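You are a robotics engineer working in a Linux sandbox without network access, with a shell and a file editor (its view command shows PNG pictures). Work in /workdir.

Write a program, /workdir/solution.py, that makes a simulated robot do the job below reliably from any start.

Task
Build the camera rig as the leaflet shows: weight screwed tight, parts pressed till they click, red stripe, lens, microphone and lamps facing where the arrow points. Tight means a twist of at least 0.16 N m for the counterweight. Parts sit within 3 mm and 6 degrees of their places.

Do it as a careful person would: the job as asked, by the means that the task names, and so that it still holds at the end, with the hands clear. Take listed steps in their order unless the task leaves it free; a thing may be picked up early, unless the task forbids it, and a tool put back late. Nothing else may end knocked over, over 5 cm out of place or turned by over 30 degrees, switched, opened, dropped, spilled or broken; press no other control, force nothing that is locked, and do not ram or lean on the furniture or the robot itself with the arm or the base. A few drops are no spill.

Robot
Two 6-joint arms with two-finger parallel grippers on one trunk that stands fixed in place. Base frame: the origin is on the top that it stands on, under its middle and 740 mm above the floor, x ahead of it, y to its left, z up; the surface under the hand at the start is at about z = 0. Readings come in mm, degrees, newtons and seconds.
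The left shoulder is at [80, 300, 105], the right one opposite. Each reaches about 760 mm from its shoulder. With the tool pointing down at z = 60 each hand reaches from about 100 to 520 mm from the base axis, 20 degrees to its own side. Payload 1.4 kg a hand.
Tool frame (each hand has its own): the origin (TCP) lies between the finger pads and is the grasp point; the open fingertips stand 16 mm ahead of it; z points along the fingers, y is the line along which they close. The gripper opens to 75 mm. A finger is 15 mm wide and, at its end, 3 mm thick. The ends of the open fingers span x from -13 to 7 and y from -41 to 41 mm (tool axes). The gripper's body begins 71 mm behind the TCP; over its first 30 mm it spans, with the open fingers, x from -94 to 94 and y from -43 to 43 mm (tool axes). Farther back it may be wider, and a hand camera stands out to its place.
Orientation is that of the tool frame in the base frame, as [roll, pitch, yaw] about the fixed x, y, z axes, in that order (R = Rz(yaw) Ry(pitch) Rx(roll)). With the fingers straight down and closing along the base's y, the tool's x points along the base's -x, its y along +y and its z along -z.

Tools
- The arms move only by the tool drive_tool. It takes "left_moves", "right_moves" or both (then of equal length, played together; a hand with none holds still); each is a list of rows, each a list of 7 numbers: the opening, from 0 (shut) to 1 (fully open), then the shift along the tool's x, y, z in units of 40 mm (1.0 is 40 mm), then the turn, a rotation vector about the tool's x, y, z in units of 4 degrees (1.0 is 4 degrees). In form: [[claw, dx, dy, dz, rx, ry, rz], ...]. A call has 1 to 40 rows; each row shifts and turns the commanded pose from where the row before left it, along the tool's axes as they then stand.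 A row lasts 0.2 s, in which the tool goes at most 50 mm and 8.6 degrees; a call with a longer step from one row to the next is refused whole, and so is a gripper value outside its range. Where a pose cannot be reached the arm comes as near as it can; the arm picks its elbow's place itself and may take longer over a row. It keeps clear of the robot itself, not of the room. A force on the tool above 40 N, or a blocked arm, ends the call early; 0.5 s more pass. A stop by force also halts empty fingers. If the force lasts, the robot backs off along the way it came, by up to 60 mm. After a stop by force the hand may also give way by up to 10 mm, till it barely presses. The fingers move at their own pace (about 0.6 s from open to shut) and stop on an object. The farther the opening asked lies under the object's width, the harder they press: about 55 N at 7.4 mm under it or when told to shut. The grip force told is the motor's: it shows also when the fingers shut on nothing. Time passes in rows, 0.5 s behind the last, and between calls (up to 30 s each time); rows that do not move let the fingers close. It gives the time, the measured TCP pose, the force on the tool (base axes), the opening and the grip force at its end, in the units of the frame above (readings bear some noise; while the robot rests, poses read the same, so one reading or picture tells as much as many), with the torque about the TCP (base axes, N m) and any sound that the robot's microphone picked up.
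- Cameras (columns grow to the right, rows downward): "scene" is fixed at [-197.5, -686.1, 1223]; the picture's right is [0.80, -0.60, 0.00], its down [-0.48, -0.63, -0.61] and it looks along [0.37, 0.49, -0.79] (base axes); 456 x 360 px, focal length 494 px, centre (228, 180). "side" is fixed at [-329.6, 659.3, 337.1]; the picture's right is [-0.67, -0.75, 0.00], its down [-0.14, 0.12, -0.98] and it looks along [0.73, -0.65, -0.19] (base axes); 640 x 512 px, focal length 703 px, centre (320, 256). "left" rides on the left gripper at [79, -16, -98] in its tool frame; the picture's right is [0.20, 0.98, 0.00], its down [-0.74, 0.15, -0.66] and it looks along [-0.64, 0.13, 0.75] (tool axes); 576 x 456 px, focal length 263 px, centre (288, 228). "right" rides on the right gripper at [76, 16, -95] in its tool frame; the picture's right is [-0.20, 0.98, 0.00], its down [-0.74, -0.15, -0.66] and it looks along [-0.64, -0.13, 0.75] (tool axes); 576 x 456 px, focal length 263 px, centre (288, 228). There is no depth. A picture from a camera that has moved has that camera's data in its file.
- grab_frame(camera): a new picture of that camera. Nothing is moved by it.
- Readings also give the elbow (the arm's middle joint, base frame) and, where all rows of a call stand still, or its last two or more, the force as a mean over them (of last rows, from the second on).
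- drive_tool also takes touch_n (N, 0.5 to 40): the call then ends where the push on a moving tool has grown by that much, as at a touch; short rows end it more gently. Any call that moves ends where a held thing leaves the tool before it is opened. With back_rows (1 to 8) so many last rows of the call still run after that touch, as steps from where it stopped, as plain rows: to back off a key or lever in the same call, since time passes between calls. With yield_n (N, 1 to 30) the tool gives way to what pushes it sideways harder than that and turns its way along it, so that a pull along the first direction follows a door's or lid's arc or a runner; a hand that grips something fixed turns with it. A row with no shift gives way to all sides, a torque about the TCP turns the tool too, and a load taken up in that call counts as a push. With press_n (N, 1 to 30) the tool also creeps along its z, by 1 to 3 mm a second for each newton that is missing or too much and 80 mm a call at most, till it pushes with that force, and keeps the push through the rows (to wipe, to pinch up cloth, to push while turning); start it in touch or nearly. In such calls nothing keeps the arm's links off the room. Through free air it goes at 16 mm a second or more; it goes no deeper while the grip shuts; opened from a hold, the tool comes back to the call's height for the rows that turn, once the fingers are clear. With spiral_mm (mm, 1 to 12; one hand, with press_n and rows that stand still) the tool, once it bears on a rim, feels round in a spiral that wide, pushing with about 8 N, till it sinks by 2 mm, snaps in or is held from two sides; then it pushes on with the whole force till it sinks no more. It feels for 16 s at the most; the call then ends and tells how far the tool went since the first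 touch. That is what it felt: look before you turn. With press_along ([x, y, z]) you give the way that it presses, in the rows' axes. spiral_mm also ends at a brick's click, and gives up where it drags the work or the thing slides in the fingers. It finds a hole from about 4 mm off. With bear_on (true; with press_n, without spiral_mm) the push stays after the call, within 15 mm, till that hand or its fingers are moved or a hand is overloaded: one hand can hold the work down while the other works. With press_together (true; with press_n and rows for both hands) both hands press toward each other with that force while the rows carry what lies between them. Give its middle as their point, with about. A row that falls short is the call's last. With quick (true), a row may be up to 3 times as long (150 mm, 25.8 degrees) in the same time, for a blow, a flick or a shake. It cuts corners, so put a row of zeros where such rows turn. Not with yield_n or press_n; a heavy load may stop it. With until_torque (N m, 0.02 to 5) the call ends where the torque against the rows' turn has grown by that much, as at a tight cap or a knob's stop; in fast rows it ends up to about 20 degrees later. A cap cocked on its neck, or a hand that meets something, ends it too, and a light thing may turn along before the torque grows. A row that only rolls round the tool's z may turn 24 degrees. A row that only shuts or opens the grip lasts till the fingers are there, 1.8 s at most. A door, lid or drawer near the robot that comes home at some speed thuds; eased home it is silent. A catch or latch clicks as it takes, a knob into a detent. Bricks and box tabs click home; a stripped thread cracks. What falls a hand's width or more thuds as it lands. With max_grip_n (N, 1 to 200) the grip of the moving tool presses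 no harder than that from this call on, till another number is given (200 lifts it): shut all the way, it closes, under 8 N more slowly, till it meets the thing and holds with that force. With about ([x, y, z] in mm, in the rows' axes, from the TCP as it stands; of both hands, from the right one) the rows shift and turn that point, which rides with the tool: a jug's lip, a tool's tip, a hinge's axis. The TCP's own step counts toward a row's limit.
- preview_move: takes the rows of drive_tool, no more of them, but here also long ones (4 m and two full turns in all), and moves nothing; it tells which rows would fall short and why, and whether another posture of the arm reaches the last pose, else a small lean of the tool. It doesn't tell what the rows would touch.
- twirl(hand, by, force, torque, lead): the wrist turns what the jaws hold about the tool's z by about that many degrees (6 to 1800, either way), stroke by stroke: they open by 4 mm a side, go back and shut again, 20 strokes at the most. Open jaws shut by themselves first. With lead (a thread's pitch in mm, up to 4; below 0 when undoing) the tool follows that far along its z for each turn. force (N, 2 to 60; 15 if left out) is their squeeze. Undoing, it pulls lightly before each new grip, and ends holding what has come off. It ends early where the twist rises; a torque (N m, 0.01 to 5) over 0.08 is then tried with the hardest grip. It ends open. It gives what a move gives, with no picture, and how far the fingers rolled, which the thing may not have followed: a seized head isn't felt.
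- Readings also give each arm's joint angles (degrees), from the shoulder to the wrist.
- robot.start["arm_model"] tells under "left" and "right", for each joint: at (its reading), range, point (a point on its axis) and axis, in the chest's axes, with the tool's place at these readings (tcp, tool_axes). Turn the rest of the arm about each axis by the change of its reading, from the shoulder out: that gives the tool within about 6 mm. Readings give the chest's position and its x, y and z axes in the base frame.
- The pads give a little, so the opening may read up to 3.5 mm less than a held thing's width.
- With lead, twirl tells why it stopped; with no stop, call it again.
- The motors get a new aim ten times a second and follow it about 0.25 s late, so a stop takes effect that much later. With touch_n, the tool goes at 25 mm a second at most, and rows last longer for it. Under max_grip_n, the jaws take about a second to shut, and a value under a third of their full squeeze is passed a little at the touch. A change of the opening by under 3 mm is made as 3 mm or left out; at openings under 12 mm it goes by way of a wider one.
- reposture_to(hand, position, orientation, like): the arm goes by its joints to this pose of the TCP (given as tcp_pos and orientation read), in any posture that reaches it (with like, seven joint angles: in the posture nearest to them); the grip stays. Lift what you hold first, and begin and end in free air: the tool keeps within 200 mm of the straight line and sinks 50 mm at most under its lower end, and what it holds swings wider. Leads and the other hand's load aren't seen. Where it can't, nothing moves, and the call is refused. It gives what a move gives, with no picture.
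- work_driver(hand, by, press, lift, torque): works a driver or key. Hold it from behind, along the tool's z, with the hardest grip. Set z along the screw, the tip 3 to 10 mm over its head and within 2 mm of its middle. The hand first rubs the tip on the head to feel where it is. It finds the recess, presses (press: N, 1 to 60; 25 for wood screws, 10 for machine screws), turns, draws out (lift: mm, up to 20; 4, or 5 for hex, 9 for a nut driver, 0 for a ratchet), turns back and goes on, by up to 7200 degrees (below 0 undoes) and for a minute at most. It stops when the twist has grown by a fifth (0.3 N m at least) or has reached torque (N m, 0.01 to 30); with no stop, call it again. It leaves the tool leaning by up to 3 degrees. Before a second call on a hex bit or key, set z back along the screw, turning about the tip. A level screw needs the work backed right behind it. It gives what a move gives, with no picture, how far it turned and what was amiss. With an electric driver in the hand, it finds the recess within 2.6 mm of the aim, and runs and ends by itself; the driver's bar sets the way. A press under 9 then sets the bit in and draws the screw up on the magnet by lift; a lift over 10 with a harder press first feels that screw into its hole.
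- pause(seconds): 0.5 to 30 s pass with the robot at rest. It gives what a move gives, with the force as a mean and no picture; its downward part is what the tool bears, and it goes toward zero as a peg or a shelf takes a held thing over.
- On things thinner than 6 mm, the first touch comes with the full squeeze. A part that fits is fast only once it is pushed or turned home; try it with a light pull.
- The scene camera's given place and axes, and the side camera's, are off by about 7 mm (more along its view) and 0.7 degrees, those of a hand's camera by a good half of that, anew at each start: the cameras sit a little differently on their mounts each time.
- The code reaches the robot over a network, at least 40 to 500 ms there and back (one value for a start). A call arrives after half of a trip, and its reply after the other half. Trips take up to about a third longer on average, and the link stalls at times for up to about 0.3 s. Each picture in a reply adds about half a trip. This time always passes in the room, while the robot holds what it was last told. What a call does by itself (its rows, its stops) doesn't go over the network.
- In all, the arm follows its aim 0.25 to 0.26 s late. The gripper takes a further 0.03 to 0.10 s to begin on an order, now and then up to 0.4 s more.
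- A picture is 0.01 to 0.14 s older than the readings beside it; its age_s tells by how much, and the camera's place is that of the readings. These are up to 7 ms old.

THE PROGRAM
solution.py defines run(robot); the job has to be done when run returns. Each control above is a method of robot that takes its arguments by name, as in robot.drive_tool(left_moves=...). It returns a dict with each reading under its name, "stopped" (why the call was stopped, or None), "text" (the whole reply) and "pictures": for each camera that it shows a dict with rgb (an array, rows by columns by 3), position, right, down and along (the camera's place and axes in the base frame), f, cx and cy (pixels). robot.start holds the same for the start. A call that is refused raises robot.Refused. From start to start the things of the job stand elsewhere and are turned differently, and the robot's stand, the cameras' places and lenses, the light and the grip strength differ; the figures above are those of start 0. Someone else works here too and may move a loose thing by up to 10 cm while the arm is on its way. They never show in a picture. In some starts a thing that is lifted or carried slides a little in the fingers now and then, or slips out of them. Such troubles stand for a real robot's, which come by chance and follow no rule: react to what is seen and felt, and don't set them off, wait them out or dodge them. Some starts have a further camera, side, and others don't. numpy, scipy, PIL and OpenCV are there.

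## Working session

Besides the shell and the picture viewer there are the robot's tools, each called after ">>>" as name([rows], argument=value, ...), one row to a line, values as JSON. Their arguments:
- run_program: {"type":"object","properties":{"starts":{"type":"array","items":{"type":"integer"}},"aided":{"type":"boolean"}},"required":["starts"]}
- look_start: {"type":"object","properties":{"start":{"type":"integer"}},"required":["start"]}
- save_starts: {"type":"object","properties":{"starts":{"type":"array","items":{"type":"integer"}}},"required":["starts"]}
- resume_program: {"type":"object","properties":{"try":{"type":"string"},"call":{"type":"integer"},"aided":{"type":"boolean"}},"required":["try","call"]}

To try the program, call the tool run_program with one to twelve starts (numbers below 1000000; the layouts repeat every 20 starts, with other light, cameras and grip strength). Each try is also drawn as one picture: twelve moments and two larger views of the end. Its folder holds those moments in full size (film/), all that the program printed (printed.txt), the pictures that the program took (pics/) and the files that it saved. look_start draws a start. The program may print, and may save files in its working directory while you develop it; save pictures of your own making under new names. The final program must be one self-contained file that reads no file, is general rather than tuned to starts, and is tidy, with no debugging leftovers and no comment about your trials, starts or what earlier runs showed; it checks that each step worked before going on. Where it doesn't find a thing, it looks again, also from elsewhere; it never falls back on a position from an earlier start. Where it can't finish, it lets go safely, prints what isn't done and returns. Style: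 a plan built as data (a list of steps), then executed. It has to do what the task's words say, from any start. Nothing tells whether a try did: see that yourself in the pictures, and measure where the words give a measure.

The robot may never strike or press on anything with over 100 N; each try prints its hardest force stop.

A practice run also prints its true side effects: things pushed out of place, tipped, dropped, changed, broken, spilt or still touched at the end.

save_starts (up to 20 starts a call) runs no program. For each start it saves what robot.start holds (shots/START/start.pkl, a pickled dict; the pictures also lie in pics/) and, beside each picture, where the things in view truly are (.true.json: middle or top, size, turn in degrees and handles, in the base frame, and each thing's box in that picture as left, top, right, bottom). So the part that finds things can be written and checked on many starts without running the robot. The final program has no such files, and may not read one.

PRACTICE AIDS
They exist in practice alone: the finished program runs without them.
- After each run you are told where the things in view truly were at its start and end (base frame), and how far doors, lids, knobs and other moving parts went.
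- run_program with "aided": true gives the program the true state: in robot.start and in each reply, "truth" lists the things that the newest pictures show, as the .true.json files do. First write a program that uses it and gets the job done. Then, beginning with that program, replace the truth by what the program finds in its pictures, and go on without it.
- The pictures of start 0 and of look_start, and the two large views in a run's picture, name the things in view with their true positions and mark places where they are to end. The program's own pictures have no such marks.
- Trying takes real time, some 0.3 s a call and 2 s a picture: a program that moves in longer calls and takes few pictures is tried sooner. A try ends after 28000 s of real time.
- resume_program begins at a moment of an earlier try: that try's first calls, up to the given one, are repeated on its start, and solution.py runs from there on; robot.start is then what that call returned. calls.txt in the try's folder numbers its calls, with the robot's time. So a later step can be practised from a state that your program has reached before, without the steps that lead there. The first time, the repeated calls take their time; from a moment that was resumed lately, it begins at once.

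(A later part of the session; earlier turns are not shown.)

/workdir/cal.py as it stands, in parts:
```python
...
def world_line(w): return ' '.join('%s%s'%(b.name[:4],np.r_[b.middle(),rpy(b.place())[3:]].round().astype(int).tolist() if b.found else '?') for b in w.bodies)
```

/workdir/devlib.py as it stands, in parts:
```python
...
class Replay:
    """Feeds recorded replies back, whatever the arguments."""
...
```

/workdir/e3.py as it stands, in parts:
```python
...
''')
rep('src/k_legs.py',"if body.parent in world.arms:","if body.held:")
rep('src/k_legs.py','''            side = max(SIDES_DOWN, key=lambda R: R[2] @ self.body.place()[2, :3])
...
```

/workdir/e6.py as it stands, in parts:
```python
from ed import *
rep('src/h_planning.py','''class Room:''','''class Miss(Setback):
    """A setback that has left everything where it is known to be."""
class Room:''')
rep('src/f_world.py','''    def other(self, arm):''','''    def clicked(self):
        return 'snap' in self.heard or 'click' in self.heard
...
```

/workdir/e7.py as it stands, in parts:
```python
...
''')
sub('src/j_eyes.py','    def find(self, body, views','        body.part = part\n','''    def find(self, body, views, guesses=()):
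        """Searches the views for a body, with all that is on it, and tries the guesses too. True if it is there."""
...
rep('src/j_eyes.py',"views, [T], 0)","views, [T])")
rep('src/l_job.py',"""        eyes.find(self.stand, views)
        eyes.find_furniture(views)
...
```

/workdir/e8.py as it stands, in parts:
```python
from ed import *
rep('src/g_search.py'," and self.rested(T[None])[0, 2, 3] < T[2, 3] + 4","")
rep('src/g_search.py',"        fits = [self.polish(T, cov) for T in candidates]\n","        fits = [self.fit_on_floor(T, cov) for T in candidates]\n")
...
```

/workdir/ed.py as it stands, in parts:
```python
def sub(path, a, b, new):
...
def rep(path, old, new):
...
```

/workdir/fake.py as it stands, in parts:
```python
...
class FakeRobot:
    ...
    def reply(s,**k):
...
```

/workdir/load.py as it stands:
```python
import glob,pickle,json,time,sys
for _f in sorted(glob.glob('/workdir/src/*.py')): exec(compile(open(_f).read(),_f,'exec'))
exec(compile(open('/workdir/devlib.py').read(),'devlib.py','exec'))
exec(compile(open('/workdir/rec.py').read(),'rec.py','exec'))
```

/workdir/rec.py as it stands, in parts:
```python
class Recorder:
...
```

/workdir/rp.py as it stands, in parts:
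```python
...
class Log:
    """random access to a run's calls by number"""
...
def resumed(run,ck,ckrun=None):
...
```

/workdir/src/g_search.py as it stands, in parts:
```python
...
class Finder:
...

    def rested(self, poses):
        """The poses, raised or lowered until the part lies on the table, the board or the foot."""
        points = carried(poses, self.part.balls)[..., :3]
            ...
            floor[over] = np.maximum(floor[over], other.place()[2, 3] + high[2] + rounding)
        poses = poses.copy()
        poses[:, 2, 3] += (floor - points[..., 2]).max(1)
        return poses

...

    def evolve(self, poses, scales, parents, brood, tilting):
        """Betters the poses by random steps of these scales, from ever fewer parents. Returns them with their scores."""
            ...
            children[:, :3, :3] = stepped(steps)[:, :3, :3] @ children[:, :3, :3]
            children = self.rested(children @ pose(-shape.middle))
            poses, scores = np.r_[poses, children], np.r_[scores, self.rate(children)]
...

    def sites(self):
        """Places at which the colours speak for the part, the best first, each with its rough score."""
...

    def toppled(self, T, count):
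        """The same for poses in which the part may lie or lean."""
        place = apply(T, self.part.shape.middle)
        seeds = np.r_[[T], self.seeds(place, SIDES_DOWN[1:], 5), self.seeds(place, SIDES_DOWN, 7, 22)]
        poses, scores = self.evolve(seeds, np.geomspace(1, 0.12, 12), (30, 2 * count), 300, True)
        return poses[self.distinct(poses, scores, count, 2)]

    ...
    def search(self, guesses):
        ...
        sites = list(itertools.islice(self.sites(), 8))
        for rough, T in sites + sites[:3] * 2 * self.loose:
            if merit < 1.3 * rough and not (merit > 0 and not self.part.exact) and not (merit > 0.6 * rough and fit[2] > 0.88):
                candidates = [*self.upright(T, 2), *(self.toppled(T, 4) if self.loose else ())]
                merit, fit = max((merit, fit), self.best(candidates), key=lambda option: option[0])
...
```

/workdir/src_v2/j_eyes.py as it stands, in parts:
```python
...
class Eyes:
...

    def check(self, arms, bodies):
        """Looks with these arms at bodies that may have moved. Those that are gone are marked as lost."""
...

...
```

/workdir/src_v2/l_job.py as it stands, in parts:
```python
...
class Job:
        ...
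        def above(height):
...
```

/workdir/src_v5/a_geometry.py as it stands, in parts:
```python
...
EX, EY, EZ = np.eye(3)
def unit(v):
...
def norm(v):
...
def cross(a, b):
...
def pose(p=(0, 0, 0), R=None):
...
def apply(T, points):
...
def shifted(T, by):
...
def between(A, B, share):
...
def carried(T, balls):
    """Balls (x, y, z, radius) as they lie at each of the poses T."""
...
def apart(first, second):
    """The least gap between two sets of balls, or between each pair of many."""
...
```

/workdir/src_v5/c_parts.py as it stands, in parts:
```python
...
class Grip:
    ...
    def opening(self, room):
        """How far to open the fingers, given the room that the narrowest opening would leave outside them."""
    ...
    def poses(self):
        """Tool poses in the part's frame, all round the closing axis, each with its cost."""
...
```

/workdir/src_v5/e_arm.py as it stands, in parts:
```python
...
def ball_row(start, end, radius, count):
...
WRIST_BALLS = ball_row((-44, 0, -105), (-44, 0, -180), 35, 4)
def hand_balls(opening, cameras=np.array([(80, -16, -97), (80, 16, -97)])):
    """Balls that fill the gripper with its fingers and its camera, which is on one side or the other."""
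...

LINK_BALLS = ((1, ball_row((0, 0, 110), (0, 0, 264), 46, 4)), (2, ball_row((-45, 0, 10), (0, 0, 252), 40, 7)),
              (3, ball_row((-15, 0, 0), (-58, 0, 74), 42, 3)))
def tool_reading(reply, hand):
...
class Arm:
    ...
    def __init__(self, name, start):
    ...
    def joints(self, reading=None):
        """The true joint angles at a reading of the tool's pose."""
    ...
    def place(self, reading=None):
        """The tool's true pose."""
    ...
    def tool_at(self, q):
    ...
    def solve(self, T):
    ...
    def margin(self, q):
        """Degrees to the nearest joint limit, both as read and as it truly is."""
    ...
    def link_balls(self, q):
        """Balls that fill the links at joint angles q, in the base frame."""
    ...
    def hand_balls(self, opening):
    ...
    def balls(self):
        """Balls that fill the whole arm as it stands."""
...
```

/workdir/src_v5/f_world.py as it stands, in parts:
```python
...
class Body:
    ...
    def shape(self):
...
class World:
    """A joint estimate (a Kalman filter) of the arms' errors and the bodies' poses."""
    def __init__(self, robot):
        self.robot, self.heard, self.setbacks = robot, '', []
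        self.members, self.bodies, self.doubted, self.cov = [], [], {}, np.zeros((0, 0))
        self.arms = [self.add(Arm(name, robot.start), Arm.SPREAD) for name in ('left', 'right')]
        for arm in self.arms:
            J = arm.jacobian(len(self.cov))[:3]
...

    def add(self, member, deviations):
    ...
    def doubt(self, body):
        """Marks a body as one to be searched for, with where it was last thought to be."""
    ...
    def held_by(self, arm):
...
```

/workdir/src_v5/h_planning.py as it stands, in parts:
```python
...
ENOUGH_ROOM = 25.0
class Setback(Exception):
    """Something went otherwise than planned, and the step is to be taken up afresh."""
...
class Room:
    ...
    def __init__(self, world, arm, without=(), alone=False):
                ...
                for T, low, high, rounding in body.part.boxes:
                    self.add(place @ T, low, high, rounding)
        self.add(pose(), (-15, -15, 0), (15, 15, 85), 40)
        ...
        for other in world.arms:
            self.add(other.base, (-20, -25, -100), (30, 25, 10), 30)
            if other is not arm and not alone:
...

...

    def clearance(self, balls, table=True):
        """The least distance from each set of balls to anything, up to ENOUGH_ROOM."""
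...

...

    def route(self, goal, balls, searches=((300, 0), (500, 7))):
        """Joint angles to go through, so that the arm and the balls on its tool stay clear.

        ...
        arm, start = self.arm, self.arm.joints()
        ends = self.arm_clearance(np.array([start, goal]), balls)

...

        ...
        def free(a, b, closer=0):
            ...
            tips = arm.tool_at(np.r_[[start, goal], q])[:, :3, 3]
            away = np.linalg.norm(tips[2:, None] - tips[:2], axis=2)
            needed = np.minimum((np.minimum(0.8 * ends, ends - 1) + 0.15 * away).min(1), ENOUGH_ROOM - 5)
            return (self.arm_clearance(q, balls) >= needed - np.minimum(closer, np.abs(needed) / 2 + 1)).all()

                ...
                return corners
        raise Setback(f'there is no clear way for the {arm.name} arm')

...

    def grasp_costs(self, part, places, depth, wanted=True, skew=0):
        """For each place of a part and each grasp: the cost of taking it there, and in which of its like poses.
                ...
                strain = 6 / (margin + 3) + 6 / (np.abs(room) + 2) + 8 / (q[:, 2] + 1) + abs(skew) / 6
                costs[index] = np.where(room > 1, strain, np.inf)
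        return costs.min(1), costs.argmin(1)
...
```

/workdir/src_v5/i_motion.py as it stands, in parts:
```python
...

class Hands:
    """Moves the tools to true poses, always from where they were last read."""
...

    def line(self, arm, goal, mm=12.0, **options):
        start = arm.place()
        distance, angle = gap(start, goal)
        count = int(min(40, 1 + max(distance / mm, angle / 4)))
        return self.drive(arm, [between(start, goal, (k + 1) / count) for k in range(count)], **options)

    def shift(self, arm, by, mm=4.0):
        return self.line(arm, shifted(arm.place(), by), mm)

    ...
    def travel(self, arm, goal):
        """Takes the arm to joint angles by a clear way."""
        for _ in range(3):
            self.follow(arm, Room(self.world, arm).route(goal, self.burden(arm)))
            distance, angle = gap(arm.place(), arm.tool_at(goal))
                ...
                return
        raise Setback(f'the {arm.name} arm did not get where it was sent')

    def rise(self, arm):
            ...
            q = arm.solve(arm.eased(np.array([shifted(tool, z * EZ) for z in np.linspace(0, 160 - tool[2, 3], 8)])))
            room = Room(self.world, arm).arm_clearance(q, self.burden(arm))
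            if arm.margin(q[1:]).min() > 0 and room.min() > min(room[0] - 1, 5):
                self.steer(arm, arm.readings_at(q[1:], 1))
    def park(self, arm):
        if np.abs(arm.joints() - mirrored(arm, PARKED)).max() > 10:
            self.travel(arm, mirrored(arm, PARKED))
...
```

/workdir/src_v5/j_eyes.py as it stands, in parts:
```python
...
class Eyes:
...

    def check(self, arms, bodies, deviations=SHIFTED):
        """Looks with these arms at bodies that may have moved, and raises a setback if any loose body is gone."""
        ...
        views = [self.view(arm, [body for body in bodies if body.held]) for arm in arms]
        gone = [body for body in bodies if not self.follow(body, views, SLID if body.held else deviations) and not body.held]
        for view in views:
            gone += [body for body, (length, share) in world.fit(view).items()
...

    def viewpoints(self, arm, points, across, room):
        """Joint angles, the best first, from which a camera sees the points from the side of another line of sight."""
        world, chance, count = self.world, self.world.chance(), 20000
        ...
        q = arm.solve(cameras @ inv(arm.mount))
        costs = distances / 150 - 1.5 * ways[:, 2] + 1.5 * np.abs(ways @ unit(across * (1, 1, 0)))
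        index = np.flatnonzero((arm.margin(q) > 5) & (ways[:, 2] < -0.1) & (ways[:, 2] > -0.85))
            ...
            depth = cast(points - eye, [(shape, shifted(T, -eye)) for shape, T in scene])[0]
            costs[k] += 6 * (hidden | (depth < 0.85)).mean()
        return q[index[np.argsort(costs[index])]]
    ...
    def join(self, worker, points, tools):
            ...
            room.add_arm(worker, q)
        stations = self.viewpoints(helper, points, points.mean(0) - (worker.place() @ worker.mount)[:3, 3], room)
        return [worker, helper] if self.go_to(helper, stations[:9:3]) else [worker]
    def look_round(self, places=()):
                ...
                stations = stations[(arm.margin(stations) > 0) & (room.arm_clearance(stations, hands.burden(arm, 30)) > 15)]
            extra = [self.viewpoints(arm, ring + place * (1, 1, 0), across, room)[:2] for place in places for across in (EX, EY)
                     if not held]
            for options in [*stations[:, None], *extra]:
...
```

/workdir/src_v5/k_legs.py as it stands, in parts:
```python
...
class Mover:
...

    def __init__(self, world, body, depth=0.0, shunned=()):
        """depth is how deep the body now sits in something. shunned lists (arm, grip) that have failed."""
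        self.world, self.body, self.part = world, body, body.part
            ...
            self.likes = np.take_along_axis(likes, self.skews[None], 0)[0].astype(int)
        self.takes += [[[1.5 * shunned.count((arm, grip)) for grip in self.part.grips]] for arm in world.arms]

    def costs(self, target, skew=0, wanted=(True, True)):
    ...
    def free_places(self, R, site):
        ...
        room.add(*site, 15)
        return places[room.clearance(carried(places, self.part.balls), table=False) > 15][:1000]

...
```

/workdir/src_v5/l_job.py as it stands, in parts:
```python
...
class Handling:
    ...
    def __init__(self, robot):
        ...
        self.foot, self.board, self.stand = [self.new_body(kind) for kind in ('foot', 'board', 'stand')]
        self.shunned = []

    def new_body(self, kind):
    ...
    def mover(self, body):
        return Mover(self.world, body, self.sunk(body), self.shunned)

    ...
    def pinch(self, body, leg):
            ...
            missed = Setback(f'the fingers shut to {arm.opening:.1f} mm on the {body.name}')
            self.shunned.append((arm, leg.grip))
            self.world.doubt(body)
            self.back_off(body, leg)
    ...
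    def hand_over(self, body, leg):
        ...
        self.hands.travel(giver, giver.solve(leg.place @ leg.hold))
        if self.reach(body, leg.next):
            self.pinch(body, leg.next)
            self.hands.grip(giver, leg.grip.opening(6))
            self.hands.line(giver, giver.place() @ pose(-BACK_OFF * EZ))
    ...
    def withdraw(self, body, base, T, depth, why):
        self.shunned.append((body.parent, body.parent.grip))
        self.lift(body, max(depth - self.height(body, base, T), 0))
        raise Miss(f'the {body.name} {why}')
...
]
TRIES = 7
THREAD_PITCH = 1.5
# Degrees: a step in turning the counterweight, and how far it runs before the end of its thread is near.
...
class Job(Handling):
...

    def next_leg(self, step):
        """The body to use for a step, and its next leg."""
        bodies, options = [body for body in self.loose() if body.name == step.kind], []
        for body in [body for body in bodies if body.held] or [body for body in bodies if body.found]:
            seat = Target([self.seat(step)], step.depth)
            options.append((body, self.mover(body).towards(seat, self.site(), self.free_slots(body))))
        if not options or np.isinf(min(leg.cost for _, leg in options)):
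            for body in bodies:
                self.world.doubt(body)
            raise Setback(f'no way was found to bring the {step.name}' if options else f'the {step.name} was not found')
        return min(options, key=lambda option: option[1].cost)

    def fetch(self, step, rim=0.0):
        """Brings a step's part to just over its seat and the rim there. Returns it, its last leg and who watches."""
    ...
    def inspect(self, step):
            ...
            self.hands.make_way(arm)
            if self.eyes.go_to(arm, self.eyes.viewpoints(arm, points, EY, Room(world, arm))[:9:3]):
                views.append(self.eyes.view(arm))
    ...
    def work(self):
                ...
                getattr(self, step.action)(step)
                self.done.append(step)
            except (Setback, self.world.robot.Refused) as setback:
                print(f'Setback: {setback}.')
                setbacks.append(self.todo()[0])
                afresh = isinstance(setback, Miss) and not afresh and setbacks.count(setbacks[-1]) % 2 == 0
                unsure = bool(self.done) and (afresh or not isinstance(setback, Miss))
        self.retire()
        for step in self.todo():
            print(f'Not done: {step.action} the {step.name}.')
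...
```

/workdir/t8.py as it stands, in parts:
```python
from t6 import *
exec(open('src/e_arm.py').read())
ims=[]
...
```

```bash
cd /workdir; cat > t65.py <<'E'
import cal
from rp import *
rows=pickle.load(open('v/wrist.pkl','rb')); out=[]
for run,n,h,flag,w in rows:
    P=np.r_[np.linspace(w[0],w[1],5),np.linspace(w[1],w[3],8)[:5]]
    P=np.abs(P*(0,1,0))+P*(1,0,1); a,b=np.array([0,0,105.]),np.array([80,300,105.])
    t=np.clip((P-a)@(b-a)/((b-a)@(b-a)),0,1); d=np.linalg.norm(P-a-t[:,None]*(b-a),axis=1)
    out.append((d.min(),run,n,h,flag,P[d.argmin()].round(),d.argmin()))
for o in sorted(out,key=lambda o:o[0])[:50]: print('%.0f'%o[0],*o[1:])
E
python t65.py
```

```text
17 121 200 left True [ 71. 204.  98.] 4
17 121 199 left True [ 71. 204.  98.] 4
19 121 198 left False [ 71. 204.  94.] 4
19 121 196 left True [ 72. 199. 112.] 3
20 121 195 left True [ 72. 199. 112.] 3
20 121 197 left False [ 72. 199. 112.] 3
22 121 193 left False [ 73. 198. 114.] 4
42 128 466 right False [ 66. 163. 141.] 0
67 137 441 left False [ 65. 134. 165.] 6
67 137 442 left False [ 65. 133. 165.] 6
67 137 440 left False [ 65. 134. 166.] 6
71 130 223 right False [103. 157. 145.] 0
72 137 443 left False [ 51. 128. 175.] 6
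72 130 686 left False [ 80. 150. 166.] 6
72 130 687 left False [ 80. 150. 166.] 6
72 130 659 left False [ 80. 148. 166.] 6
72 130 660 left False [ 80. 148. 166.] 6
72 130 714 left False [ 81. 151. 166.] 6
72 130 628 left True [ 86. 151. 163.] 6
72 130 629 left True [ 86. 151. 163.] 6
72 130 627 left True [ 86. 151. 163.] 6
72 130 713 left False [ 81. 151. 166.] 6
73 130 746 left False [ 80. 149. 166.] 6
73 130 599 left False [ 82. 149. 165.] 6
73 130 600 left False [ 82. 148. 165.] 6
73 130 747 left False [ 80. 148. 166.] 6
73 130 781 left False [ 82. 150. 166.] 6
73 130 782 left False [ 82. 150. 166.] 6
75 137 439 left False [ 72. 131. 171.] 7
78 125 42 right False [106. 135. 144.] 8
79 122 486 right False [ 54. 158. 183.] 0
79 133 50 right False [103. 148. 155.] 0
81 137 444 left False [ 68. 124. 178.] 8
86 125 44 right False [118. 146. 143.] 7
89 124 675 left False [ 61. 128. 190.] 9
89 137 437 left False [ 67. 125. 188.] 8
93 125 45 right False [121. 142. 151.] 6
93 123 434 left False [128. 194. 162.] 0
93 125 46 right False [121. 142. 151.] 6
93 134 44 right False [120. 130. 148.] 7
93 134 45 right False [120. 129. 148.] 7
96 123 302 left False [124. 171. 164.] 9
99 134 43 right False [128. 129. 145.] 8
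99 126 51 right False [ 47.  29. 197.] 4
99 121 469 left False [ 75.  44. 184.] 4
101 125 47 right False [131. 144. 152.] 7
102 123 304 left False [133. 170. 161.] 8
103 134 41 right False [127. 133. 156.] 9
104 134 46 right False [133. 134. 149.] 8
105 123 305 left False [147. 173. 144.] 8
```

```bash
cd /workdir; cat > t65.py <<'E'
import cal
from rp import *
out=[]
for run in sys.argv[1:]:
    L=Log(run); r=Replay.__new__(Replay); r.log=L.log; r.start=L.start; w=World(Recorder(r,L.start,0))
    R=Room(w,w.arms[0],alone=True); boxes=R.boxes; ENOUGH=globals().__setitem__('ENOUGH_ROOM',25.)
    for n,(name,k,r) in enumerate(L.log):
        if name!='drive_tool': continue
        a=w.arms['left_moves' not in k]; a.reading=tool_reading(r,a.name); B=a.balls(); d=[]
        for middle,Rr,half,rounding,reach in boxes:
            o=np.maximum(np.abs((B[:,:3]-middle)@Rr)-half,0); d.append(np.linalg.norm(o,axis=1)-rounding-B[:,3])
        d=np.array(d); i,j=np.unravel_index(d.argmin(),d.shape)
        out.append((d.min(),run[-3:],n,a.name,'BODY'*("robot's body" in r['text'])+'short'*('out of reach' in r['text']),'box',i,'ball',j,B[j].round().tolist()))
seen=set()
for o in sorted(out,key=lambda o:o[0]):
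    key=(o[1],o[2]//12,o[4])
    if (o[0]<42 or o[4]) and key not in seen and o[0]<70: seen.add(key); print('%.0f'%o[0],*o[1:])
E
python t65.py $(ls runs | grep -E '^01[89]') | head -60
```

```text
0 121 196 left BODYshort box 2 ball 99 [106.0, 212.0, 85.0, 35.0]
1 121 197 left  box 2 ball 99 [106.0, 211.0, 85.0, 35.0]
1 121 365 left  box 2 ball 103 [113.0, 229.0, 134.0, 24.0]
3 121 189 left  box 2 ball 103 [147.0, 278.0, 113.0, 24.0]
4 134 216 left  box 2 ball 134 [140.0, 297.0, 109.0, 16.0]
4 124 293 right  box 2 ball 59 [127.0, 259.0, 117.0, 6.0]
6 138 424 right  box 3 ball 0 [43.0, -260.0, 195.0, 46.0]
7 136 401 right  box 3 ball 0 [45.0, -262.0, 197.0, 46.0]
7 127 444 left  box 2 ball 0 [38.0, 333.0, 197.0, 46.0]
7 127 443 left  box 2 ball 0 [38.0, 332.0, 197.0, 46.0]
7 128 456 left  box 2 ball 0 [21.0, 315.0, 196.0, 46.0]
7 128 455 left  box 2 ball 0 [21.0, 315.0, 196.0, 46.0]
7 134 215 left  box 2 ball 134 [142.0, 306.0, 128.0, 16.0]
7 121 567 right  box 3 ball 0 [19.0, -310.0, 195.0, 46.0]
7 131 405 right  box 3 ball 0 [21.0, -285.0, 196.0, 46.0]
8 131 409 right  box 3 ball 0 [21.0, -286.0, 197.0, 46.0]
8 137 564 left  box 2 ball 0 [63.0, 339.0, 198.0, 46.0]
8 121 689 left  box 2 ball 0 [39.0, 332.0, 198.0, 46.0]
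8 133 386 right  box 3 ball 0 [20.0, -309.0, 197.0, 46.0]
8 138 419 right  box 3 ball 0 [49.0, -264.0, 198.0, 46.0]
8 122 379 right  box 3 ball 0 [35.0, -327.0, 199.0, 46.0]
9 122 421 right  box 3 ball 0 [22.0, -291.0, 198.0, 46.0]
9 138 406 right  box 3 ball 0 [21.0, -305.0, 198.0, 46.0]
9 121 683 left  box 2 ball 0 [40.0, 330.0, 200.0, 46.0]
9 136 382 right  box 3 ball 0 [21.0, -302.0, 198.0, 46.0]
9 133 471 left  box 2 ball 0 [42.0, 331.0, 200.0, 46.0]
9 135 376 right  box 3 ball 0 [24.0, -287.0, 199.0, 46.0]
9 122 415 right  box 3 ball 0 [23.0, -291.0, 198.0, 46.0]
9 133 383 right  box 3 ball 0 [23.0, -308.0, 198.0, 46.0]
9 120 587 right  box 3 ball 0 [25.0, -288.0, 199.0, 46.0]
9 136 384 right  box 3 ball 0 [22.0, -302.0, 198.0, 46.0]
9 127 431 left  box 2 ball 0 [40.0, 329.0, 200.0, 46.0]
9 128 443 left  box 2 ball 0 [25.0, 313.0, 199.0, 46.0]
9 125 591 right  box 3 ball 0 [22.0, -304.0, 199.0, 46.0]
9 122 371 right  box 3 ball 0 [36.0, -325.0, 200.0, 46.0]
9 133 466 left  box 2 ball 0 [42.0, 330.0, 200.0, 46.0]
9 137 563 right  box 3 ball 0 [25.0, -312.0, 199.0, 46.0]
10 134 449 right  box 3 ball 0 [52.0, -334.0, 200.0, 46.0]
10 128 34 right  box 3 ball 0 [29.0, -282.0, 200.0, 46.0]
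10 125 584 right  box 3 ball 0 [23.0, -304.0, 199.0, 46.0]
10 130 15 left  box 2 ball 0 [29.0, 282.0, 200.0, 46.0]
10 126 34 right  box 3 ball 0 [29.0, -282.0, 200.0, 46.0]
10 121 34 right  box 3 ball 0 [29.0, -282.0, 200.0, 46.0]
10 124 34 right  box 3 ball 0 [29.0, -282.0, 200.0, 46.0]
10 137 34 right  box 3 ball 0 [30.0, -283.0, 200.0, 46.0]
10 137 15 left  box 2 ball 0 [30.0, 282.0, 200.0, 46.0]
10 123 15 left  box 2 ball 0 [29.0, 282.0, 200.0, 46.0]
10 138 15 left  box 2 ball 0 [30.0, 283.0, 200.0, 46.0]
10 136 34 right  box 3 ball 0 [30.0, -282.0, 200.0, 46.0]
10 135 34 right  box 3 ball 0 [30.0, -282.0, 200.0, 46.0]
10 129 34 right  box 3 ball 0 [30.0, -283.0, 200.0, 46.0]
10 127 15 left  box 2 ball 0 [30.0, 283.0, 200.0, 46.0]
10 125 34 right  box 3 ball 0 [30.0, -282.0, 200.0, 46.0]
10 129 15 left  box 2 ball 0 [30.0, 283.0, 200.0, 46.0]
10 122 15 left  box 2 ball 0 [30.0, 283.0, 200.0, 46.0]
10 132 34 right  box 3 ball 0 [30.0, -283.0, 200.0, 46.0]
10 125 15 left  box 2 ball 0 [30.0, 283.0, 200.0, 46.0]
10 124 15 left  box 2 ball 0 [30.0, 282.0, 200.0, 46.0]
10 130 34 right  box 3 ball 0 [30.0, -282.0, 200.0, 46.0]
10 121 15 left  box 2 ball 0 [30.0, 283.0, 200.0, 46.0]Traceback (most recent call last):
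  File "/workdir/t65.py", line 17, in <module>
    if (o[0]<42 or o[4]) and key not in seen and o[0]<70: seen.add(key); print('%.0f'%o[0],*o[1:])
                                                                         ~~~~~^^^^^^^^^^^^^^^^^^^^
BrokenPipeError: [Errno 32] Broken pipe
```

```bash
cd /workdir; sed -i 's/B=a.balls(); d=\[\]/B=a.balls()[1:]; d=[]/; s/o\[0\]<42 or/o[0]<24 or/' t65.py; python t65.py $(ls runs | grep -E '^01[89]') | head -50
```

```text
0 121 196 left BODYshort box 2 ball 98 [106.0, 212.0, 85.0, 35.0]
1 121 197 left  box 2 ball 98 [106.0, 211.0, 85.0, 35.0]
1 121 365 left  box 2 ball 102 [113.0, 229.0, 134.0, 24.0]
3 121 189 left  box 2 ball 102 [147.0, 278.0, 113.0, 24.0]
4 134 216 left  box 2 ball 133 [140.0, 297.0, 109.0, 16.0]
4 124 293 right  box 2 ball 58 [127.0, 259.0, 117.0, 6.0]
7 134 215 left  box 2 ball 133 [142.0, 306.0, 128.0, 16.0]
9 137 569 left  box 1 ball 109 [30.0, 5.0, 173.0, 16.0]
11 121 335 right  box 1 ball 102 [37.0, 4.0, 182.0, 24.0]
13 126 51 right  box 1 ball 100 [36.0, -34.0, 202.0, 35.0]
15 130 714 left  box 2 ball 112 [116.0, 222.0, 126.0, 16.0]
15 130 713 left BODY box 2 ball 112 [116.0, 222.0, 126.0, 16.0]
15 120 195 left  box 1 ball 100 [9.0, -42.0, 265.0, 35.0]
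15 130 686 left BODY box 2 ball 112 [116.0, 221.0, 126.0, 16.0]
15 130 687 left  box 2 ball 112 [116.0, 221.0, 126.0, 16.0]
16 130 781 left BODY box 2 ball 112 [117.0, 221.0, 126.0, 16.0]
16 130 628 left BODYshort box 2 ball 112 [121.0, 222.0, 122.0, 16.0]
16 130 782 left  box 2 ball 112 [117.0, 221.0, 126.0, 16.0]
16 124 675 left  box 1 ball 100 [20.0, -39.0, 245.0, 35.0]
16 137 441 left  box 3 ball 129 [103.0, -216.0, 128.0, 16.0]
17 130 746 left BODY box 2 ball 112 [116.0, 219.0, 126.0, 16.0]
17 130 599 left BODY box 2 ball 112 [117.0, 219.0, 126.0, 16.0]
17 130 747 left  box 2 ball 112 [116.0, 219.0, 127.0, 16.0]
17 130 600 left  box 2 ball 112 [117.0, 219.0, 126.0, 16.0]
17 130 659 left BODY box 2 ball 112 [115.0, 218.0, 126.0, 16.0]
17 130 660 left  box 2 ball 112 [115.0, 218.0, 126.0, 16.0]
18 122 485 right  box 1 ball 102 [-20.0, 22.0, 335.0, 24.0]
18 134 345 right  box 1 ball 12 [-22.0, 1.0, 395.0, 42.0]
19 124 266 left  box 1 ball 102 [11.0, 58.0, 201.0, 24.0]
21 123 304 left  box 2 ball 133 [120.0, 217.0, 128.0, 16.0]
21 139 482 right  box 1 ball 12 [28.0, -11.0, 277.0, 42.0]
21 132 249 left  box 1 ball 102 [38.0, -26.0, 197.0, 24.0]
21 133 150 right  box 0 ball 102 [72.0, -24.0, 147.0, 24.0]
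21 138 44 right  box 3 ball 102 [161.0, -259.0, 135.0, 24.0]
22 137 444 left  box 1 ball 7 [14.0, -17.0, 308.0, 40.0]
22 127 184 right  box 1 ball 102 [19.0, -53.0, 205.0, 24.0]
```

```bash
cd /workdir; grep -E "SETBACK|RECOVER|CHECKPOINT|LEG|STEP" runs/019_start132/trace.txt | awk '/first lamp/{f=1} f' | head -50 | cut -c1-150; grep WORLD runs/019_start132/trace.txt | grep -o "lamp\[[^]]*\] lamp\[[^]]*\]"; cat t52.py
```

```text
STEP press first lamp #329
 LEG take lamp right grip 3 tilt 30 cost 4.4 last #329
 LEG line_up lamp right grip 3 tilt 30 cost 4.4 last #337
CHECKPOINT #356
STEP press second lamp #356
SETBACK #356 Setback('no way was found to bring the second lamp')
RECOVER #356 ['lamp']
CHECKPOINT #391
STEP press second lamp #391
SETBACK #391 Setback('no way was found to bring the second lamp')
RECOVER #391 ['lamp']
CHECKPOINT #425
STEP press second lamp #425
SETBACK #425 Setback('no way was found to bring the second lamp')
RECOVER #425 ['lamp']
CHECKPOINT #459
STEP press second lamp #459
SETBACK #459 Setback('no way was found to bring the second lamp')
RECOVER #459 ['lamp']
CHECKPOINT #493
STEP press second lamp #493
SETBACK #493 Setback('no way was found to bring the second lamp')
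RECOVER #493 ['lamp']
CHECKPOINT #523
STEP press second lamp #523
 LEG take lamp right grip 1 tilt 135 cost 16.5  #523
 LEG put_down lamp right grip 1 tilt 135 cost 16.5  #530
 LEG take lamp left grip 3 tilt 45 cost 5.2 last #538
 LEG line_up lamp left grip 3 tilt 45 cost 5.2 last #548
CHECKPOINT #569
STEP slide first filter #569
 LEG take filter right grip 1 tilt 38 cost 4.3 last #569
 LEG line_up filter right grip 1 tilt 38 cost 4.3 last #578
CHECKPOINT #613
STEP slide second filter #613
 LEG take filter right grip 2 tilt 30 cost 7.6  #613
 LEG hand_over filter right grip 2 tilt 30 cost 7.6  #622
 LEG line_up filter left grip 0 tilt 75 cost 1.8 last #632
CHECKPOINT #668
STEP inspect rig #668
CHECKPOINT #676
lamp[489, -332, 58, 0, 0, 176] lamp[603, -405, 14, -92, 0, -103]
lamp[489, -332, 58, 0, 0, 176] lamp[603, -405, 14, -92, 1, -103]
lamp[307, -184, 191, 0, 0, -88] lamp[604, -404, 14, -92, 0, -103]
lamp[307, -184, 192, 0, 0, -88] lamp[604, -404, 14, -92, 0, -103]
lamp[307, -184, 192, 0, 0, -88] lamp[603, -404, 14, -92, 0, -102]
lamp[307, -184, 192, 0, 0, -88] lamp[604, -404, 14, -92, 0, -103]
lamp[307, -184, 192, 0, 0, -88] lamp[603, -404, 15, -92, 0, -103]
# planning-only runs from found worlds; SW=probability of a swing in the fingers
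import cal, os, warnings; warnings.simplefilter("ignore")
from fake import *
cv2.setNumThreads(1)
SW=float(os.environ.get('SW',0)); SEED=int(os.environ.get('SEED',0))
def blind_job(run):
    d=pickle.load(open(f'v/found_{run}.pkl','rb')); f=FakeRobot(d['start']); job=Job(Recorder(f)); f.job=job; restore(job,d); w=job.world; job.done=PLAN[:1]
    for a in w.arms: f.T[a.name]=a.reading; a.claw=0; f.o[a.name]=0.
    rng=np.random.default_rng(SEED); E=job.eyes
    def check(arms,bodies,*a):
        for b in bodies:
            if b.held and rng.random()<SW:
                b.T=shifted(turned(b.T,rot(EY,rng.normal(0,16)),np.zeros(3)),rng.normal(0,3,3)*(1,0,1)); note('   SWING',b.name)
        return []
    E.check=check; E.follow=lambda *a:True; E.view=lambda *a:None; E.look_again=lambda *a:w.doubted.clear(); job.inspect=lambda s:None
    instrument(job,False); return job,f
if __name__=='__main__':
  for run in sys.argv[1:]:
    LINES.clear(); job,f=blind_job(run); t=time.time()
    try: job.work()
    except Exception:
        import traceback; print(traceback.format_exc()[-600:])
    open(f'v/plan_{run}.txt','w').write('\n'.join(LINES))
    legs=''.join({'take':'t','put_down':'p','hand_over':'H','press_on_top':'P','put_away':'A'}.get(l.split()[1],'') if l.startswith(' LEG') else ' ' if l.startswith('STEP') else '~' if 'SWING' in l else '' for l in LINES)
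    print(run,job.world.robot.count,'clock %.0f cpu %.0f'%(f.clock,time.time()-t),legs,flush=True)
```

```bash
cd /workdir; cat > t66.py <<'E'
import cal
from rp import *
job,L=resumed('019_start132',391); w=job.world; step=job.todo()[0]; body=[b for b in job.loose() if b.name=='lamp'][0]
for k in range(4):
    w.setbacks[:]=[0]*k; m=job.mover(body); seat=Target([job.seat(step)],step.depth)
    if not k:
        for a in (0,1):
            for g in np.flatnonzero(np.isfinite(m.takes[a,0])): print(a,g,list(dict.fromkeys(m.part.grips)).index(m.part.grips[g]),m.part.grasps[g][:3,2].round(2),'%.1f'%m.takes[a,0,g])
    t=time.time(); st=Target(m.free_places(np.eye(3),job.site())); up=m.costs(st,wanted=np.isfinite(m.takes[:,0]))[0]
    print(len(st.places),'upright reachable',np.isfinite(up).any((0,2)).sum(),'via %.1f'%m.by_way_of(st,seat).cost,'all %.1f'%m.towards(seat,job.site()).cost,'%.0f s'%(time.time()-t))
    asd=m.aside(job.site()); print('  aside',len(asd.places),np.isfinite(m.costs(asd,wanted=np.isfinite(m.takes[:,0]))[0]).any((0,2)).sum())
E
python t66.py
```

```text
915 upright reachable 0 via inf all inf 6 s
  aside 568 0
965 upright reachable 0 via inf all inf 7 s
  aside 568 0
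965 upright reachable 0 via inf all inf 7 s
  aside 558 0
975 upright reachable 0 via inf all inf 7 s
  aside 563 0
```

```bash
cd /workdir; cat > t66.py <<'E'
import cal
from rp import *
for ck in (391,523):
  job,L=resumed('019_start132',ck); w=job.world; step=job.todo()[0]; body=[b for b in job.loose() if b.name=='lamp'][0]
  print(cal.world_line(w)); arm=w.arms[1]; room=Room(w,arm,[body],alone=True); part=body.part
  tools=body.place()@part.grasps; q=arm.solve(tools); mg=arm.margin(q); res=[]
  for g in np.flatnonzero((tools[:,2,2]<0.3)&(mg>-5)):
    balls=arm.hand_balls(part.grips[g].opening(0)); 
    B=carried(tools[g],balls); r=room.arm_clearance(q[g][None],balls)[0]
    if r>-4: print(g,list(dict.fromkeys(part.grips)).index(part.grips[g]),tools[g,:3,2].round(2),'margin %.0f room %.1f table %.1f out %.1f'%(mg[g],r,(B[:,2]-B[:,3]).min(),room.ways_out(tools[g][None],balls,np.array([False]))[1][0]))
E
python t66.py; ls runs/019_start132/film | head -20
```

```text
foot[319, -70, 27, 0, 0, -90] boar[353, -70, 5, 0, 0, 90] stan[298, -361, 18, 0, 0, 90] filt[323, -361, 49, 0, 0, 90] filt[273, -360, 49, 0, 0, 90] leaf[618, 162, 133, 0, 0, -91] laun[649, -222, 36, 0, 0, -90] towe[435, 478, 31, 0, 0, 90] napk[439, -661, 30, 0, 0, 91] colu[303, -70, 82, 0, 0, -88] rail[303, -69, 141, 0, 0, -88] came[285, -70, 180, 0, 0, -88] lamp[307, -184, 191, 0, 0, -88] lamp[604, -404, 14, -92, 0, -103] micr[297, -69, 232, 0, -1, -87] weig[381, -69, 43, 0, 0, -90]
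49 1 [ 0.22 -0.05 -0.97] margin 1 room -3.7 table 4.1 out -inf
53 1 [ 0.46 -0.1  -0.88] margin 43 room -2.7 table 3.2 out 0.2
56 1 [ 0.67 -0.15 -0.73] margin 66 room -3.6 table -1.4 out 0.8
57 1 [ 0.67 -0.15 -0.73] margin 67 room -1.4 table 2.9 out 1.2
foot[319, -70, 27, 0, 0, -90] boar[353, -70, 5, 0, 0, 90] stan[298, -361, 18, 0, 0, 90] filt[323, -361, 49, 0, 0, 90] filt[273, -360, 49, 0, 0, 90] leaf[618, 162, 133, 0, 0, -91] laun[649, -222, 36, 0, 0, -90] towe[435, 478, 31, 0, 0, 90] napk[439, -661, 30, 0, 0, 91] colu[303, -70, 82, 0, 0, -88] rail[303, -69, 141, 0, 0, -88] came[285, -70, 181, 0, 0, -88] lamp[307, -184, 192, 0, 0, -88] lamp[603, -404, 15, -92, 0, -103] micr[297, -69, 232, 0, -1, -87] weig[381, -70, 43, 0, 0, -89]
49 1 [ 0.23 -0.04 -0.97] margin 3 room -2.8 table 4.4 out -inf
53 1 [ 0.46 -0.1  -0.88] margin 44 room -1.9 table 3.4 out 1.1
56 1 [ 0.67 -0.15 -0.73] margin 67 room -3.8 table -1.1 out 1.4
57 1 [ 0.67 -0.15 -0.73] margin 68 room -0.6 table 3.2 out 2.0
00_0s.png
01_60s.png
02_132s.png
03_172s.png
04_257s.png
05_375s.png
06_544s.png
07_746s.png
08_1043s.png
09_1228s.png
10_1438s.png
11_1605s.png
```

```bash
cd /workdir; python - <<'E'
from ed import *
P='src/h_planning.py'
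rep(P,"self.add(place @ T, low, high, rounding)","self.add(place @ T, low, high, rounding + (0 if body.part.exact else world.caution))")
rep(P,"self.add(other.base, (-20, -25, -100), (30, 25, 10), 30)","self.add(other.base, (-20, -25, -100), (30, 25, 0), 40)")
sub(P,"    def clearance(self, balls, table=True):","    def route(",'''    def gaps(self, balls):
        """The distance from each set of balls to the table and to each box, up to ENOUGH_ROOM."""
        low, high = (balls[..., :3] - balls[..., 3:]).min(1), (balls[..., :3] + balls[..., 3:]).max(1)
        gaps = np.full((1 + len(self.boxes), len(balls)), ENOUGH_ROOM, np.float32)
        gaps[0] = low[:, 2]
        for row, (middle, R, half, rounding, reach) in zip(gaps[1:], self.boxes):
            near = np.flatnonzero(((low < middle + reach) & (high > middle - reach)).all(1))
            if len(near):
                out = np.abs((balls[near, :, :3] - middle).reshape(-1, 3) @ R) - half
                deepest = np.minimum(np.maximum(np.maximum(out[:, 0], out[:, 1]), out[:, 2]), 0)
                np.maximum(out, 0, out=out)
                distance = (np.sqrt(np.einsum('ij,ij->i', out, out)) + deepest).reshape(len(near), -1)
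                row[near] = (distance - balls[near, :, 3]).min(1) - rounding
        return np.minimum(gaps.T, ENOUGH_ROOM)

    def arm_gaps(self, q, balls):
        """The same for the links and these balls on the tool, at each of the joint angles q."""
        return np.minimum(self.gaps(self.arm.link_balls(q)), self.gaps(carried(self.arm.tool_at(q), balls)))

    def arm_clearance(self, q, balls):
        return self.arm_gaps(q, balls).min(1)

''')
rep(P,"ends = self.arm_clearance(np.array([start, goal]), balls)","""ends = self.arm_gaps(np.array([start, goal]), balls)
        ends = np.minimum(ends, np.maximum(ends.min(1, keepdims=True), 6))""")
rep(P,"""            away = np.linalg.norm(tips[2:, None] - tips[:2], axis=2)
""","""            away = np.linalg.norm(tips[2:, None] - tips[:2], axis=2, keepdims=True)
""")
rep(P,"return (self.arm_clearance(q, balls) >= needed - np.minimum(closer, np.abs(needed) / 2 + 1)).all()","return (self.arm_gaps(q, balls) >= needed - np.minimum(closer, np.abs(needed) / 2 + 1)).all()")
rep(P,"raise Setback(f'there is no clear way for the {arm.name} arm')","raise Miss(f'there is no clear way for the {arm.name} arm')")
rep(P,"costs[index] = np.where(room > 1, strain, np.inf)","costs[index] = np.where(room > 1, strain + self.ill_luck(tools[index]), np.inf)")
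rep(P,"    def grasp_costs(",'''    def ill_luck(self, tools):
        """A cost for tool poses like those at which this arm has had a setback."""
        costs = np.zeros(len(tools))
        for T in (T for arm, T in self.world.mishaps if arm is self.arm):
            alike = (tools[:, :3, :3] * T[:3, :3]).sum((1, 2)) > 1 + 2 * np.cos(np.radians(29))
            costs += 2.5 * (alike & (np.linalg.norm(tools[:, :3, 3] - T[:3, 3], axis=1) < 100))
        return costs

    def grasp_costs(''')
rep('src/e_arm.py',"(1, ball_row((0, 0, 110), (0, 0, 264), 46, 4))","(1, ball_row((0, 0, 140), (0, 0, 264), 46, 4))")
W='src/f_world.py'
rep(W,"""        self.robot, self.heard, self.setbacks = robot, '', []
""","""        self.robot, self.heard, self.setbacks = robot, '', []
        # The room (mm) left round things that are only roughly known, and (arm, tool pose) of late and of failed moves.
        self.caution, self.attempts, self.mishaps = 0, [], []
""")
M='src/i_motion.py'
rep(M,"""        return self.drive(arm, [between(start, goal, (k + 1) / count) for k in range(count)], **options)
""","""        reply = self.drive(arm, [between(start, goal, (k + 1) / count) for k in range(count)])
        other = self.world.other(arm)
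        if 'other arm' in reply['text'] and not self.world.held_by(other) and not parked(other):
            self.park(other)
            self.line(arm, goal, mm)
""")
rep(M,"    def line(self, arm, goal, mm=12.0, **options):\n","    def line(self, arm, goal, mm=12.0):\n        \"\"\"Goes straight to a pose. If the other arm is in the way with nothing in its hand, that is parked.\"\"\"\n")
rep(M,"return self.line(arm, shifted(arm.place(), by), mm)","self.line(arm, shifted(arm.place(), by), mm)")
rep(M,"class Hands:",'''def parked(arm):
    return np.abs(arm.joints() - mirrored(arm, PARKED)).max() < 10


class Hands:''')
rep(M,"if np.abs(arm.joints() - mirrored(arm, PARKED)).max() > 10:","if not parked(arm):")
rep(M,"raise Setback(f'the {arm.name} arm did not get where it was sent')","raise Miss(f'the {arm.name} arm did not get where it was sent')")
rep(M,'''        """Takes the arm to joint angles by a clear way."""
''','''        """Takes the arm to joint angles by a clear way."""
        self.world.attempts = [(arm, arm.tool_at(goal))]
''')
rep(M,"""            room = Room(self.world, arm).arm_clearance(q, self.burden(arm))
            if arm.margin(q[1:]).min() > 0 and room.min() > min(room[0] - 1, 5):""","""            gaps = Room(self.world, arm).arm_gaps(q, self.burden(arm))
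            if arm.margin(q[1:]).min() > 0 and (gaps > np.minimum(gaps[0] - 1, 5)).all():""")
K='src/k_legs.py'
rep(K,"room.clearance(carried(places, self.part.balls), table=False) > 15","room.gaps(carried(places, self.part.balls))[:, 1:].min(1) > 15")
rep(K,"def __init__(self, world, body, depth=0.0, shunned=()):","def __init__(self, world, body, depth=0.0):")
rep(K,' shunned lists (arm, grip) that have failed.','')
rep(K,"        self.takes += [[[1.5 * shunned.count((arm, grip)) for grip in self.part.grips]] for arm in world.arms]\n","")
J='src/l_job.py'
rep(J,"        self.shunned = []\n","")
rep(J,", self.sunk(body), self.shunned)",", self.sunk(body))")
rep(J,"            self.shunned.append((arm, leg.grip))\n","")
rep(J,"        self.shunned.append((body.parent, body.parent.grip))\n","")
E
grep -n "\.clearance(" src/*.py | grep -v "shape.clearance"; grep -n "hands.line(.*=\|self.line(.*=" src/*.py
```

```text
(no output)
```

```bash
cd /workdir; python - <<'E'
from ed import *
W='src/f_world.py'
rep(W,"""        # The room (mm) left round things that are only roughly known, and (arm, tool pose) of late and of failed moves.
        self.caution, self.attempts, self.mishaps = 0, [], []
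""","""        # Extra room (mm) round things that are only roughly known; each arm's latest goal; (arm, goal) at setbacks.
        self.caution, self.goals, self.mishaps = 0, {}, []
""")
M='src/i_motion.py'
rep(M,"self.world.attempts = [(arm, arm.tool_at(goal))]","self.world.goals[arm] = arm.tool_at(goal)")
J='src/l_job.py'
sub(J,"    def next_leg(self, step):","    def fetch(",'''    def next_leg(self, step):
        """The body to use for a step, and its next leg. It only goes close by the tubs if it has to."""
        bodies = [body for body in self.loose() if body.name == step.kind]
        usable, seat = [body for body in bodies if body.held] or [body for body in bodies if body.found], self.seat(step)
        for self.world.caution in CAUTIONS if usable else ():
            legs = [self.mover(body).towards(Target([seat], step.depth), self.site(), self.free_slots(body)) for body in usable]
            if np.isfinite(cheapest(*legs).cost):
                return min(zip(usable, legs), key=lambda option: option[1].cost)
        for body in bodies:
            self.world.doubt(body)
        raise Setback(f'no way was found to bring the {step.name}' if usable else f'the {step.name} was not found')

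''')
rep(J,"TRIES = 7\n","TRIES = 8\nCAUTIONS = (6, 1, -4)\n")
rep(J,"""                self.done.append(step)
""","""                self.done.append(step)
                self.world.mishaps.clear()
""")
rep(J,"""                setbacks.append(self.todo()[0])
""","""                setbacks.append(self.todo()[0])
                self.world.mishaps += self.world.goals.items()
""")
rep(J,"""                unsure = bool(self.done) and (afresh or not isinstance(setback, Miss))
""","""                unsure = bool(self.done) and (afresh or not isinstance(setback, Miss))
            self.world.goals.clear()
""")
rep(J,"""        if self.reach(body, leg.next):
            self.pinch(body, leg.next)
""","""        self.eyes.check(self.eyes.join(giver, apply(body.place(), body.part.skin.points[::3]), [giver.place()]), [body])
        if leg.suits(body) and self.reach(body, leg.next):
            self.pinch(body, leg.next)
""")
rep(J,"self.eyes.viewpoints(arm, points, EY, Room(world, arm))","self.eyes.viewpoints(arm, points, EX, Room(world, arm))")
E='src/j_eyes.py'
rep(E,"""        gone = [body for body in bodies if not self.follow(body, views, SLID if body.held else deviations) and not body.held]
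""","""        gone = [body for body in bodies if not body.held and not self.follow(body, views, SHIFTED)]
        for body in (body for body in bodies if body.held):
            self.follow(body, views, SLID if body.parent in arms else 2 * IN_HAND)
""")
rep(E,"def check(self, arms, bodies, deviations=SHIFTED):","def check(self, arms, bodies):")
rep(E,'''    def viewpoints(self, arm, points, across, room):
        """Joint angles, the best first, from which a camera sees the points from the side of another line of sight."""''','''    def viewpoints(self, arm, points, line, room):
        """Joint angles, the best first, from which a camera sees the points, about along a line."""''')
rep(E,"1.5 * np.abs(ways @ unit(across * (1, 1, 0)))","2 * np.linalg.norm(cross(ways, line), axis=1)")
rep(E,"costs = distances / 150 - 1.5 * ways[:, 2] +","costs = distances / 150 - ways[:, 2] +")
rep(E,"costs[k] += 6 * (hidden | (depth < 0.85)).mean()","""own = np.r_[arm.link_balls(q[k]), carried(arm.tool_at(q[k]), WRIST_BALLS)]
            costs[k] += 6 * (hidden | (depth < 0.85)).mean() + max(80 - apart(own, balls), 0) / 30""")
rep(E,"stations = self.viewpoints(helper, points, points.mean(0) - (worker.place() @ worker.mount)[:3, 3], room)","stations = self.viewpoints(helper, points, worker.place()[:3, 1], room)")
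rep(E,"""extra = [self.viewpoints(arm, ring + place * (1, 1, 0), across, room)[:2] for place in places for across in (EX, EY)
                     if not held]""","""extra = [self.viewpoints(arm, ring + place * (1, 1, 0), line, room)[:2] for place in places for line in (EX, EY) if not held]""")
G='src/g_search.py'
rep(G,'''    def rested(self, poses):
        """The poses, raised or lowered until the part lies on the table, the board or the foot."""''','''    def rested(self, poses, drop=0.0):
        """The poses, raised or lowered until the part lies on the table, the board or the foot, or at most this far above."""''')
rep(G,"""        poses = poses.copy()
        poses[:, 2, 3] += (floor - points[..., 2]).max(1)
""","""        poses, height = poses.copy(), (points[..., 2] - floor).min(1)
        poses[:, 2, 3] += np.clip(height, 0, drop) - height
""")
rep(G,"def evolve(self, poses, scales, parents, brood, tilting):","def evolve(self, poses, scales, parents, brood, tilting, drop=0.0):")
rep(G,"children = self.rested(children @ pose(-shape.middle))","children = self.rested(children @ pose(-shape.middle), drop)")
rep(G,'''    def toppled(self, T, count):
        """The same for poses in which the part may lie or lean."""''','''    def toppled(self, T, count, drop=0.0):
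        """The same for poses in which the part may lie or lean, also on something else this high."""''')
rep(G,"(30, 2 * count), 300, True)","(30, 2 * count), 300, True, drop)")
rep(G,"""        for rough, T in sites + sites[:3] * 2 * self.loose:
""","""        for (rough, T), drop in [*zip(sites + sites[:3] * self.loose, itertools.repeat(0)), *zip(sites[:4] * self.loose, itertools.repeat(25))]:
""")
rep(G,"self.toppled(T, 4) if self.loose","self.toppled(T, 4, drop) if self.loose")
E
grep -n "def search" -A 22 src/g_search.py; grep -E "SETBACK|RECOVER|CHECKPOINT|WORLD" runs/019_start130/trace.txt | sed 's/WORLD.*\(weig[^ ]*.*\)/\1/' | head -24 | cut -c1-150; cat t26.py
```

```text
292:    def search(self, guesses):
293-        """The best pose of the guesses and at the sites, and whether it stands flat; or None."""
294-        merit, fit = self.best(guesses) if len(guesses) else (0, None)
295-        sites = list(itertools.islice(self.sites(), 8))
296-        for (rough, T), drop in [*zip(sites + sites[:3] * self.loose, itertools.repeat(0)), *zip(sites[:4] * self.loose, itertools.repeat(25))]:
297-            if merit < 1.3 * rough and not (merit > 0 and not self.part.exact) and not (merit > 0.6 * rough and fit[2] > 0.88):
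298-                candidates = [*self.upright(T, 2), *(self.toppled(T, 4, drop) if self.loose else ())]
299-                merit, fit = max((merit, fit), self.best(candidates), key=lambda option: option[0])
300-        if merit <= 0:
301-            return None
302-        T = fit[0]
303-        if self.loose and angle_between(T[:3, 2], EZ) < 12:
304-            level = turned(T, turn_between(T[:3, 2], EZ), apply(T, self.part.shape.middle))
305-            flat = self.polish(self.rested(level[None])[0], UPRIGHT)
306-            if flat[2] > fit[2] - 0.1 and self.merit(*flat) > 0.6 * merit:
307-                return flat[0], True
308-        return T, not self.loose
weig[196, -125, 22, -16, -18, 40]
CHECKPOINT #40
SETBACK #48 Setback('the weight slipped out of the fingers')
RECOVER #48 ['weight']
weig[538, 158, 27, 171, -69, -172]
CHECKPOINT #87
SETBACK #87 Setback('no way was found to bring the counterweight')
RECOVER #87 ['weight']
weig[540, 154, 30, -2, -59, 179]
CHECKPOINT #129
SETBACK #129 Setback('no way was found to bring the counterweight')
RECOVER #129 ['weight']
weig[541, 155, 28, -8, -54, -176]
CHECKPOINT #171
SETBACK #171 Setback('no way was found to bring the counterweight')
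RECOVER #171 ['weight']
weig[457, 101, 41, 0, -1, -159]
CHECKPOINT #213
SETBACK #235 Miss('the weight did not go over its stud')
SETBACK #251 Miss('the weight did not go over its stud')
RECOVER #260 []
weig[405, 134, 26, 0, 0, 74]
CHECKPOINT #293
CHECKPOINT #314
from cal import *
cv2.setNumThreads(1)
_s=Finder.search; STAT=[]
def search(self,g):
    r=_s(self,g)
    if r: _,l,s=self.polish(r[0],np.diag(spread(.1,.1)**2)); STAT.append((self.body.name,l,s,self.agreement(r[0]),apply(r[0],self.part.shape.middle)))
    return r
Finder.search=search
for run in sys.argv[1:]:
    job,V,r=calibrated(run); w=job.world; E=job.eyes; t=time.time(); STAT.clear()
    E.rounds=1; E.look_round=lambda: V; E.calibrate=lambda *a:None; job.find(PLAN[0])
    pickle.dump(snapshot(job),open(f'v/found_{run}.pkl','wb')); pickle.dump(STAT,open(f'v/stat_{run}.pkl','wb'))
    print(run,'%.0f'%(time.time()-t),compare(w,r.truth(),True),'|',' '.join('%s:%.0f/%.2f/%.2f'%(n[:4],l,s,a) for n,l,s,a,_ in STAT if (s<.8 or a<.4) and ' ' not in n and n!='leaflet'),flush=True)
```

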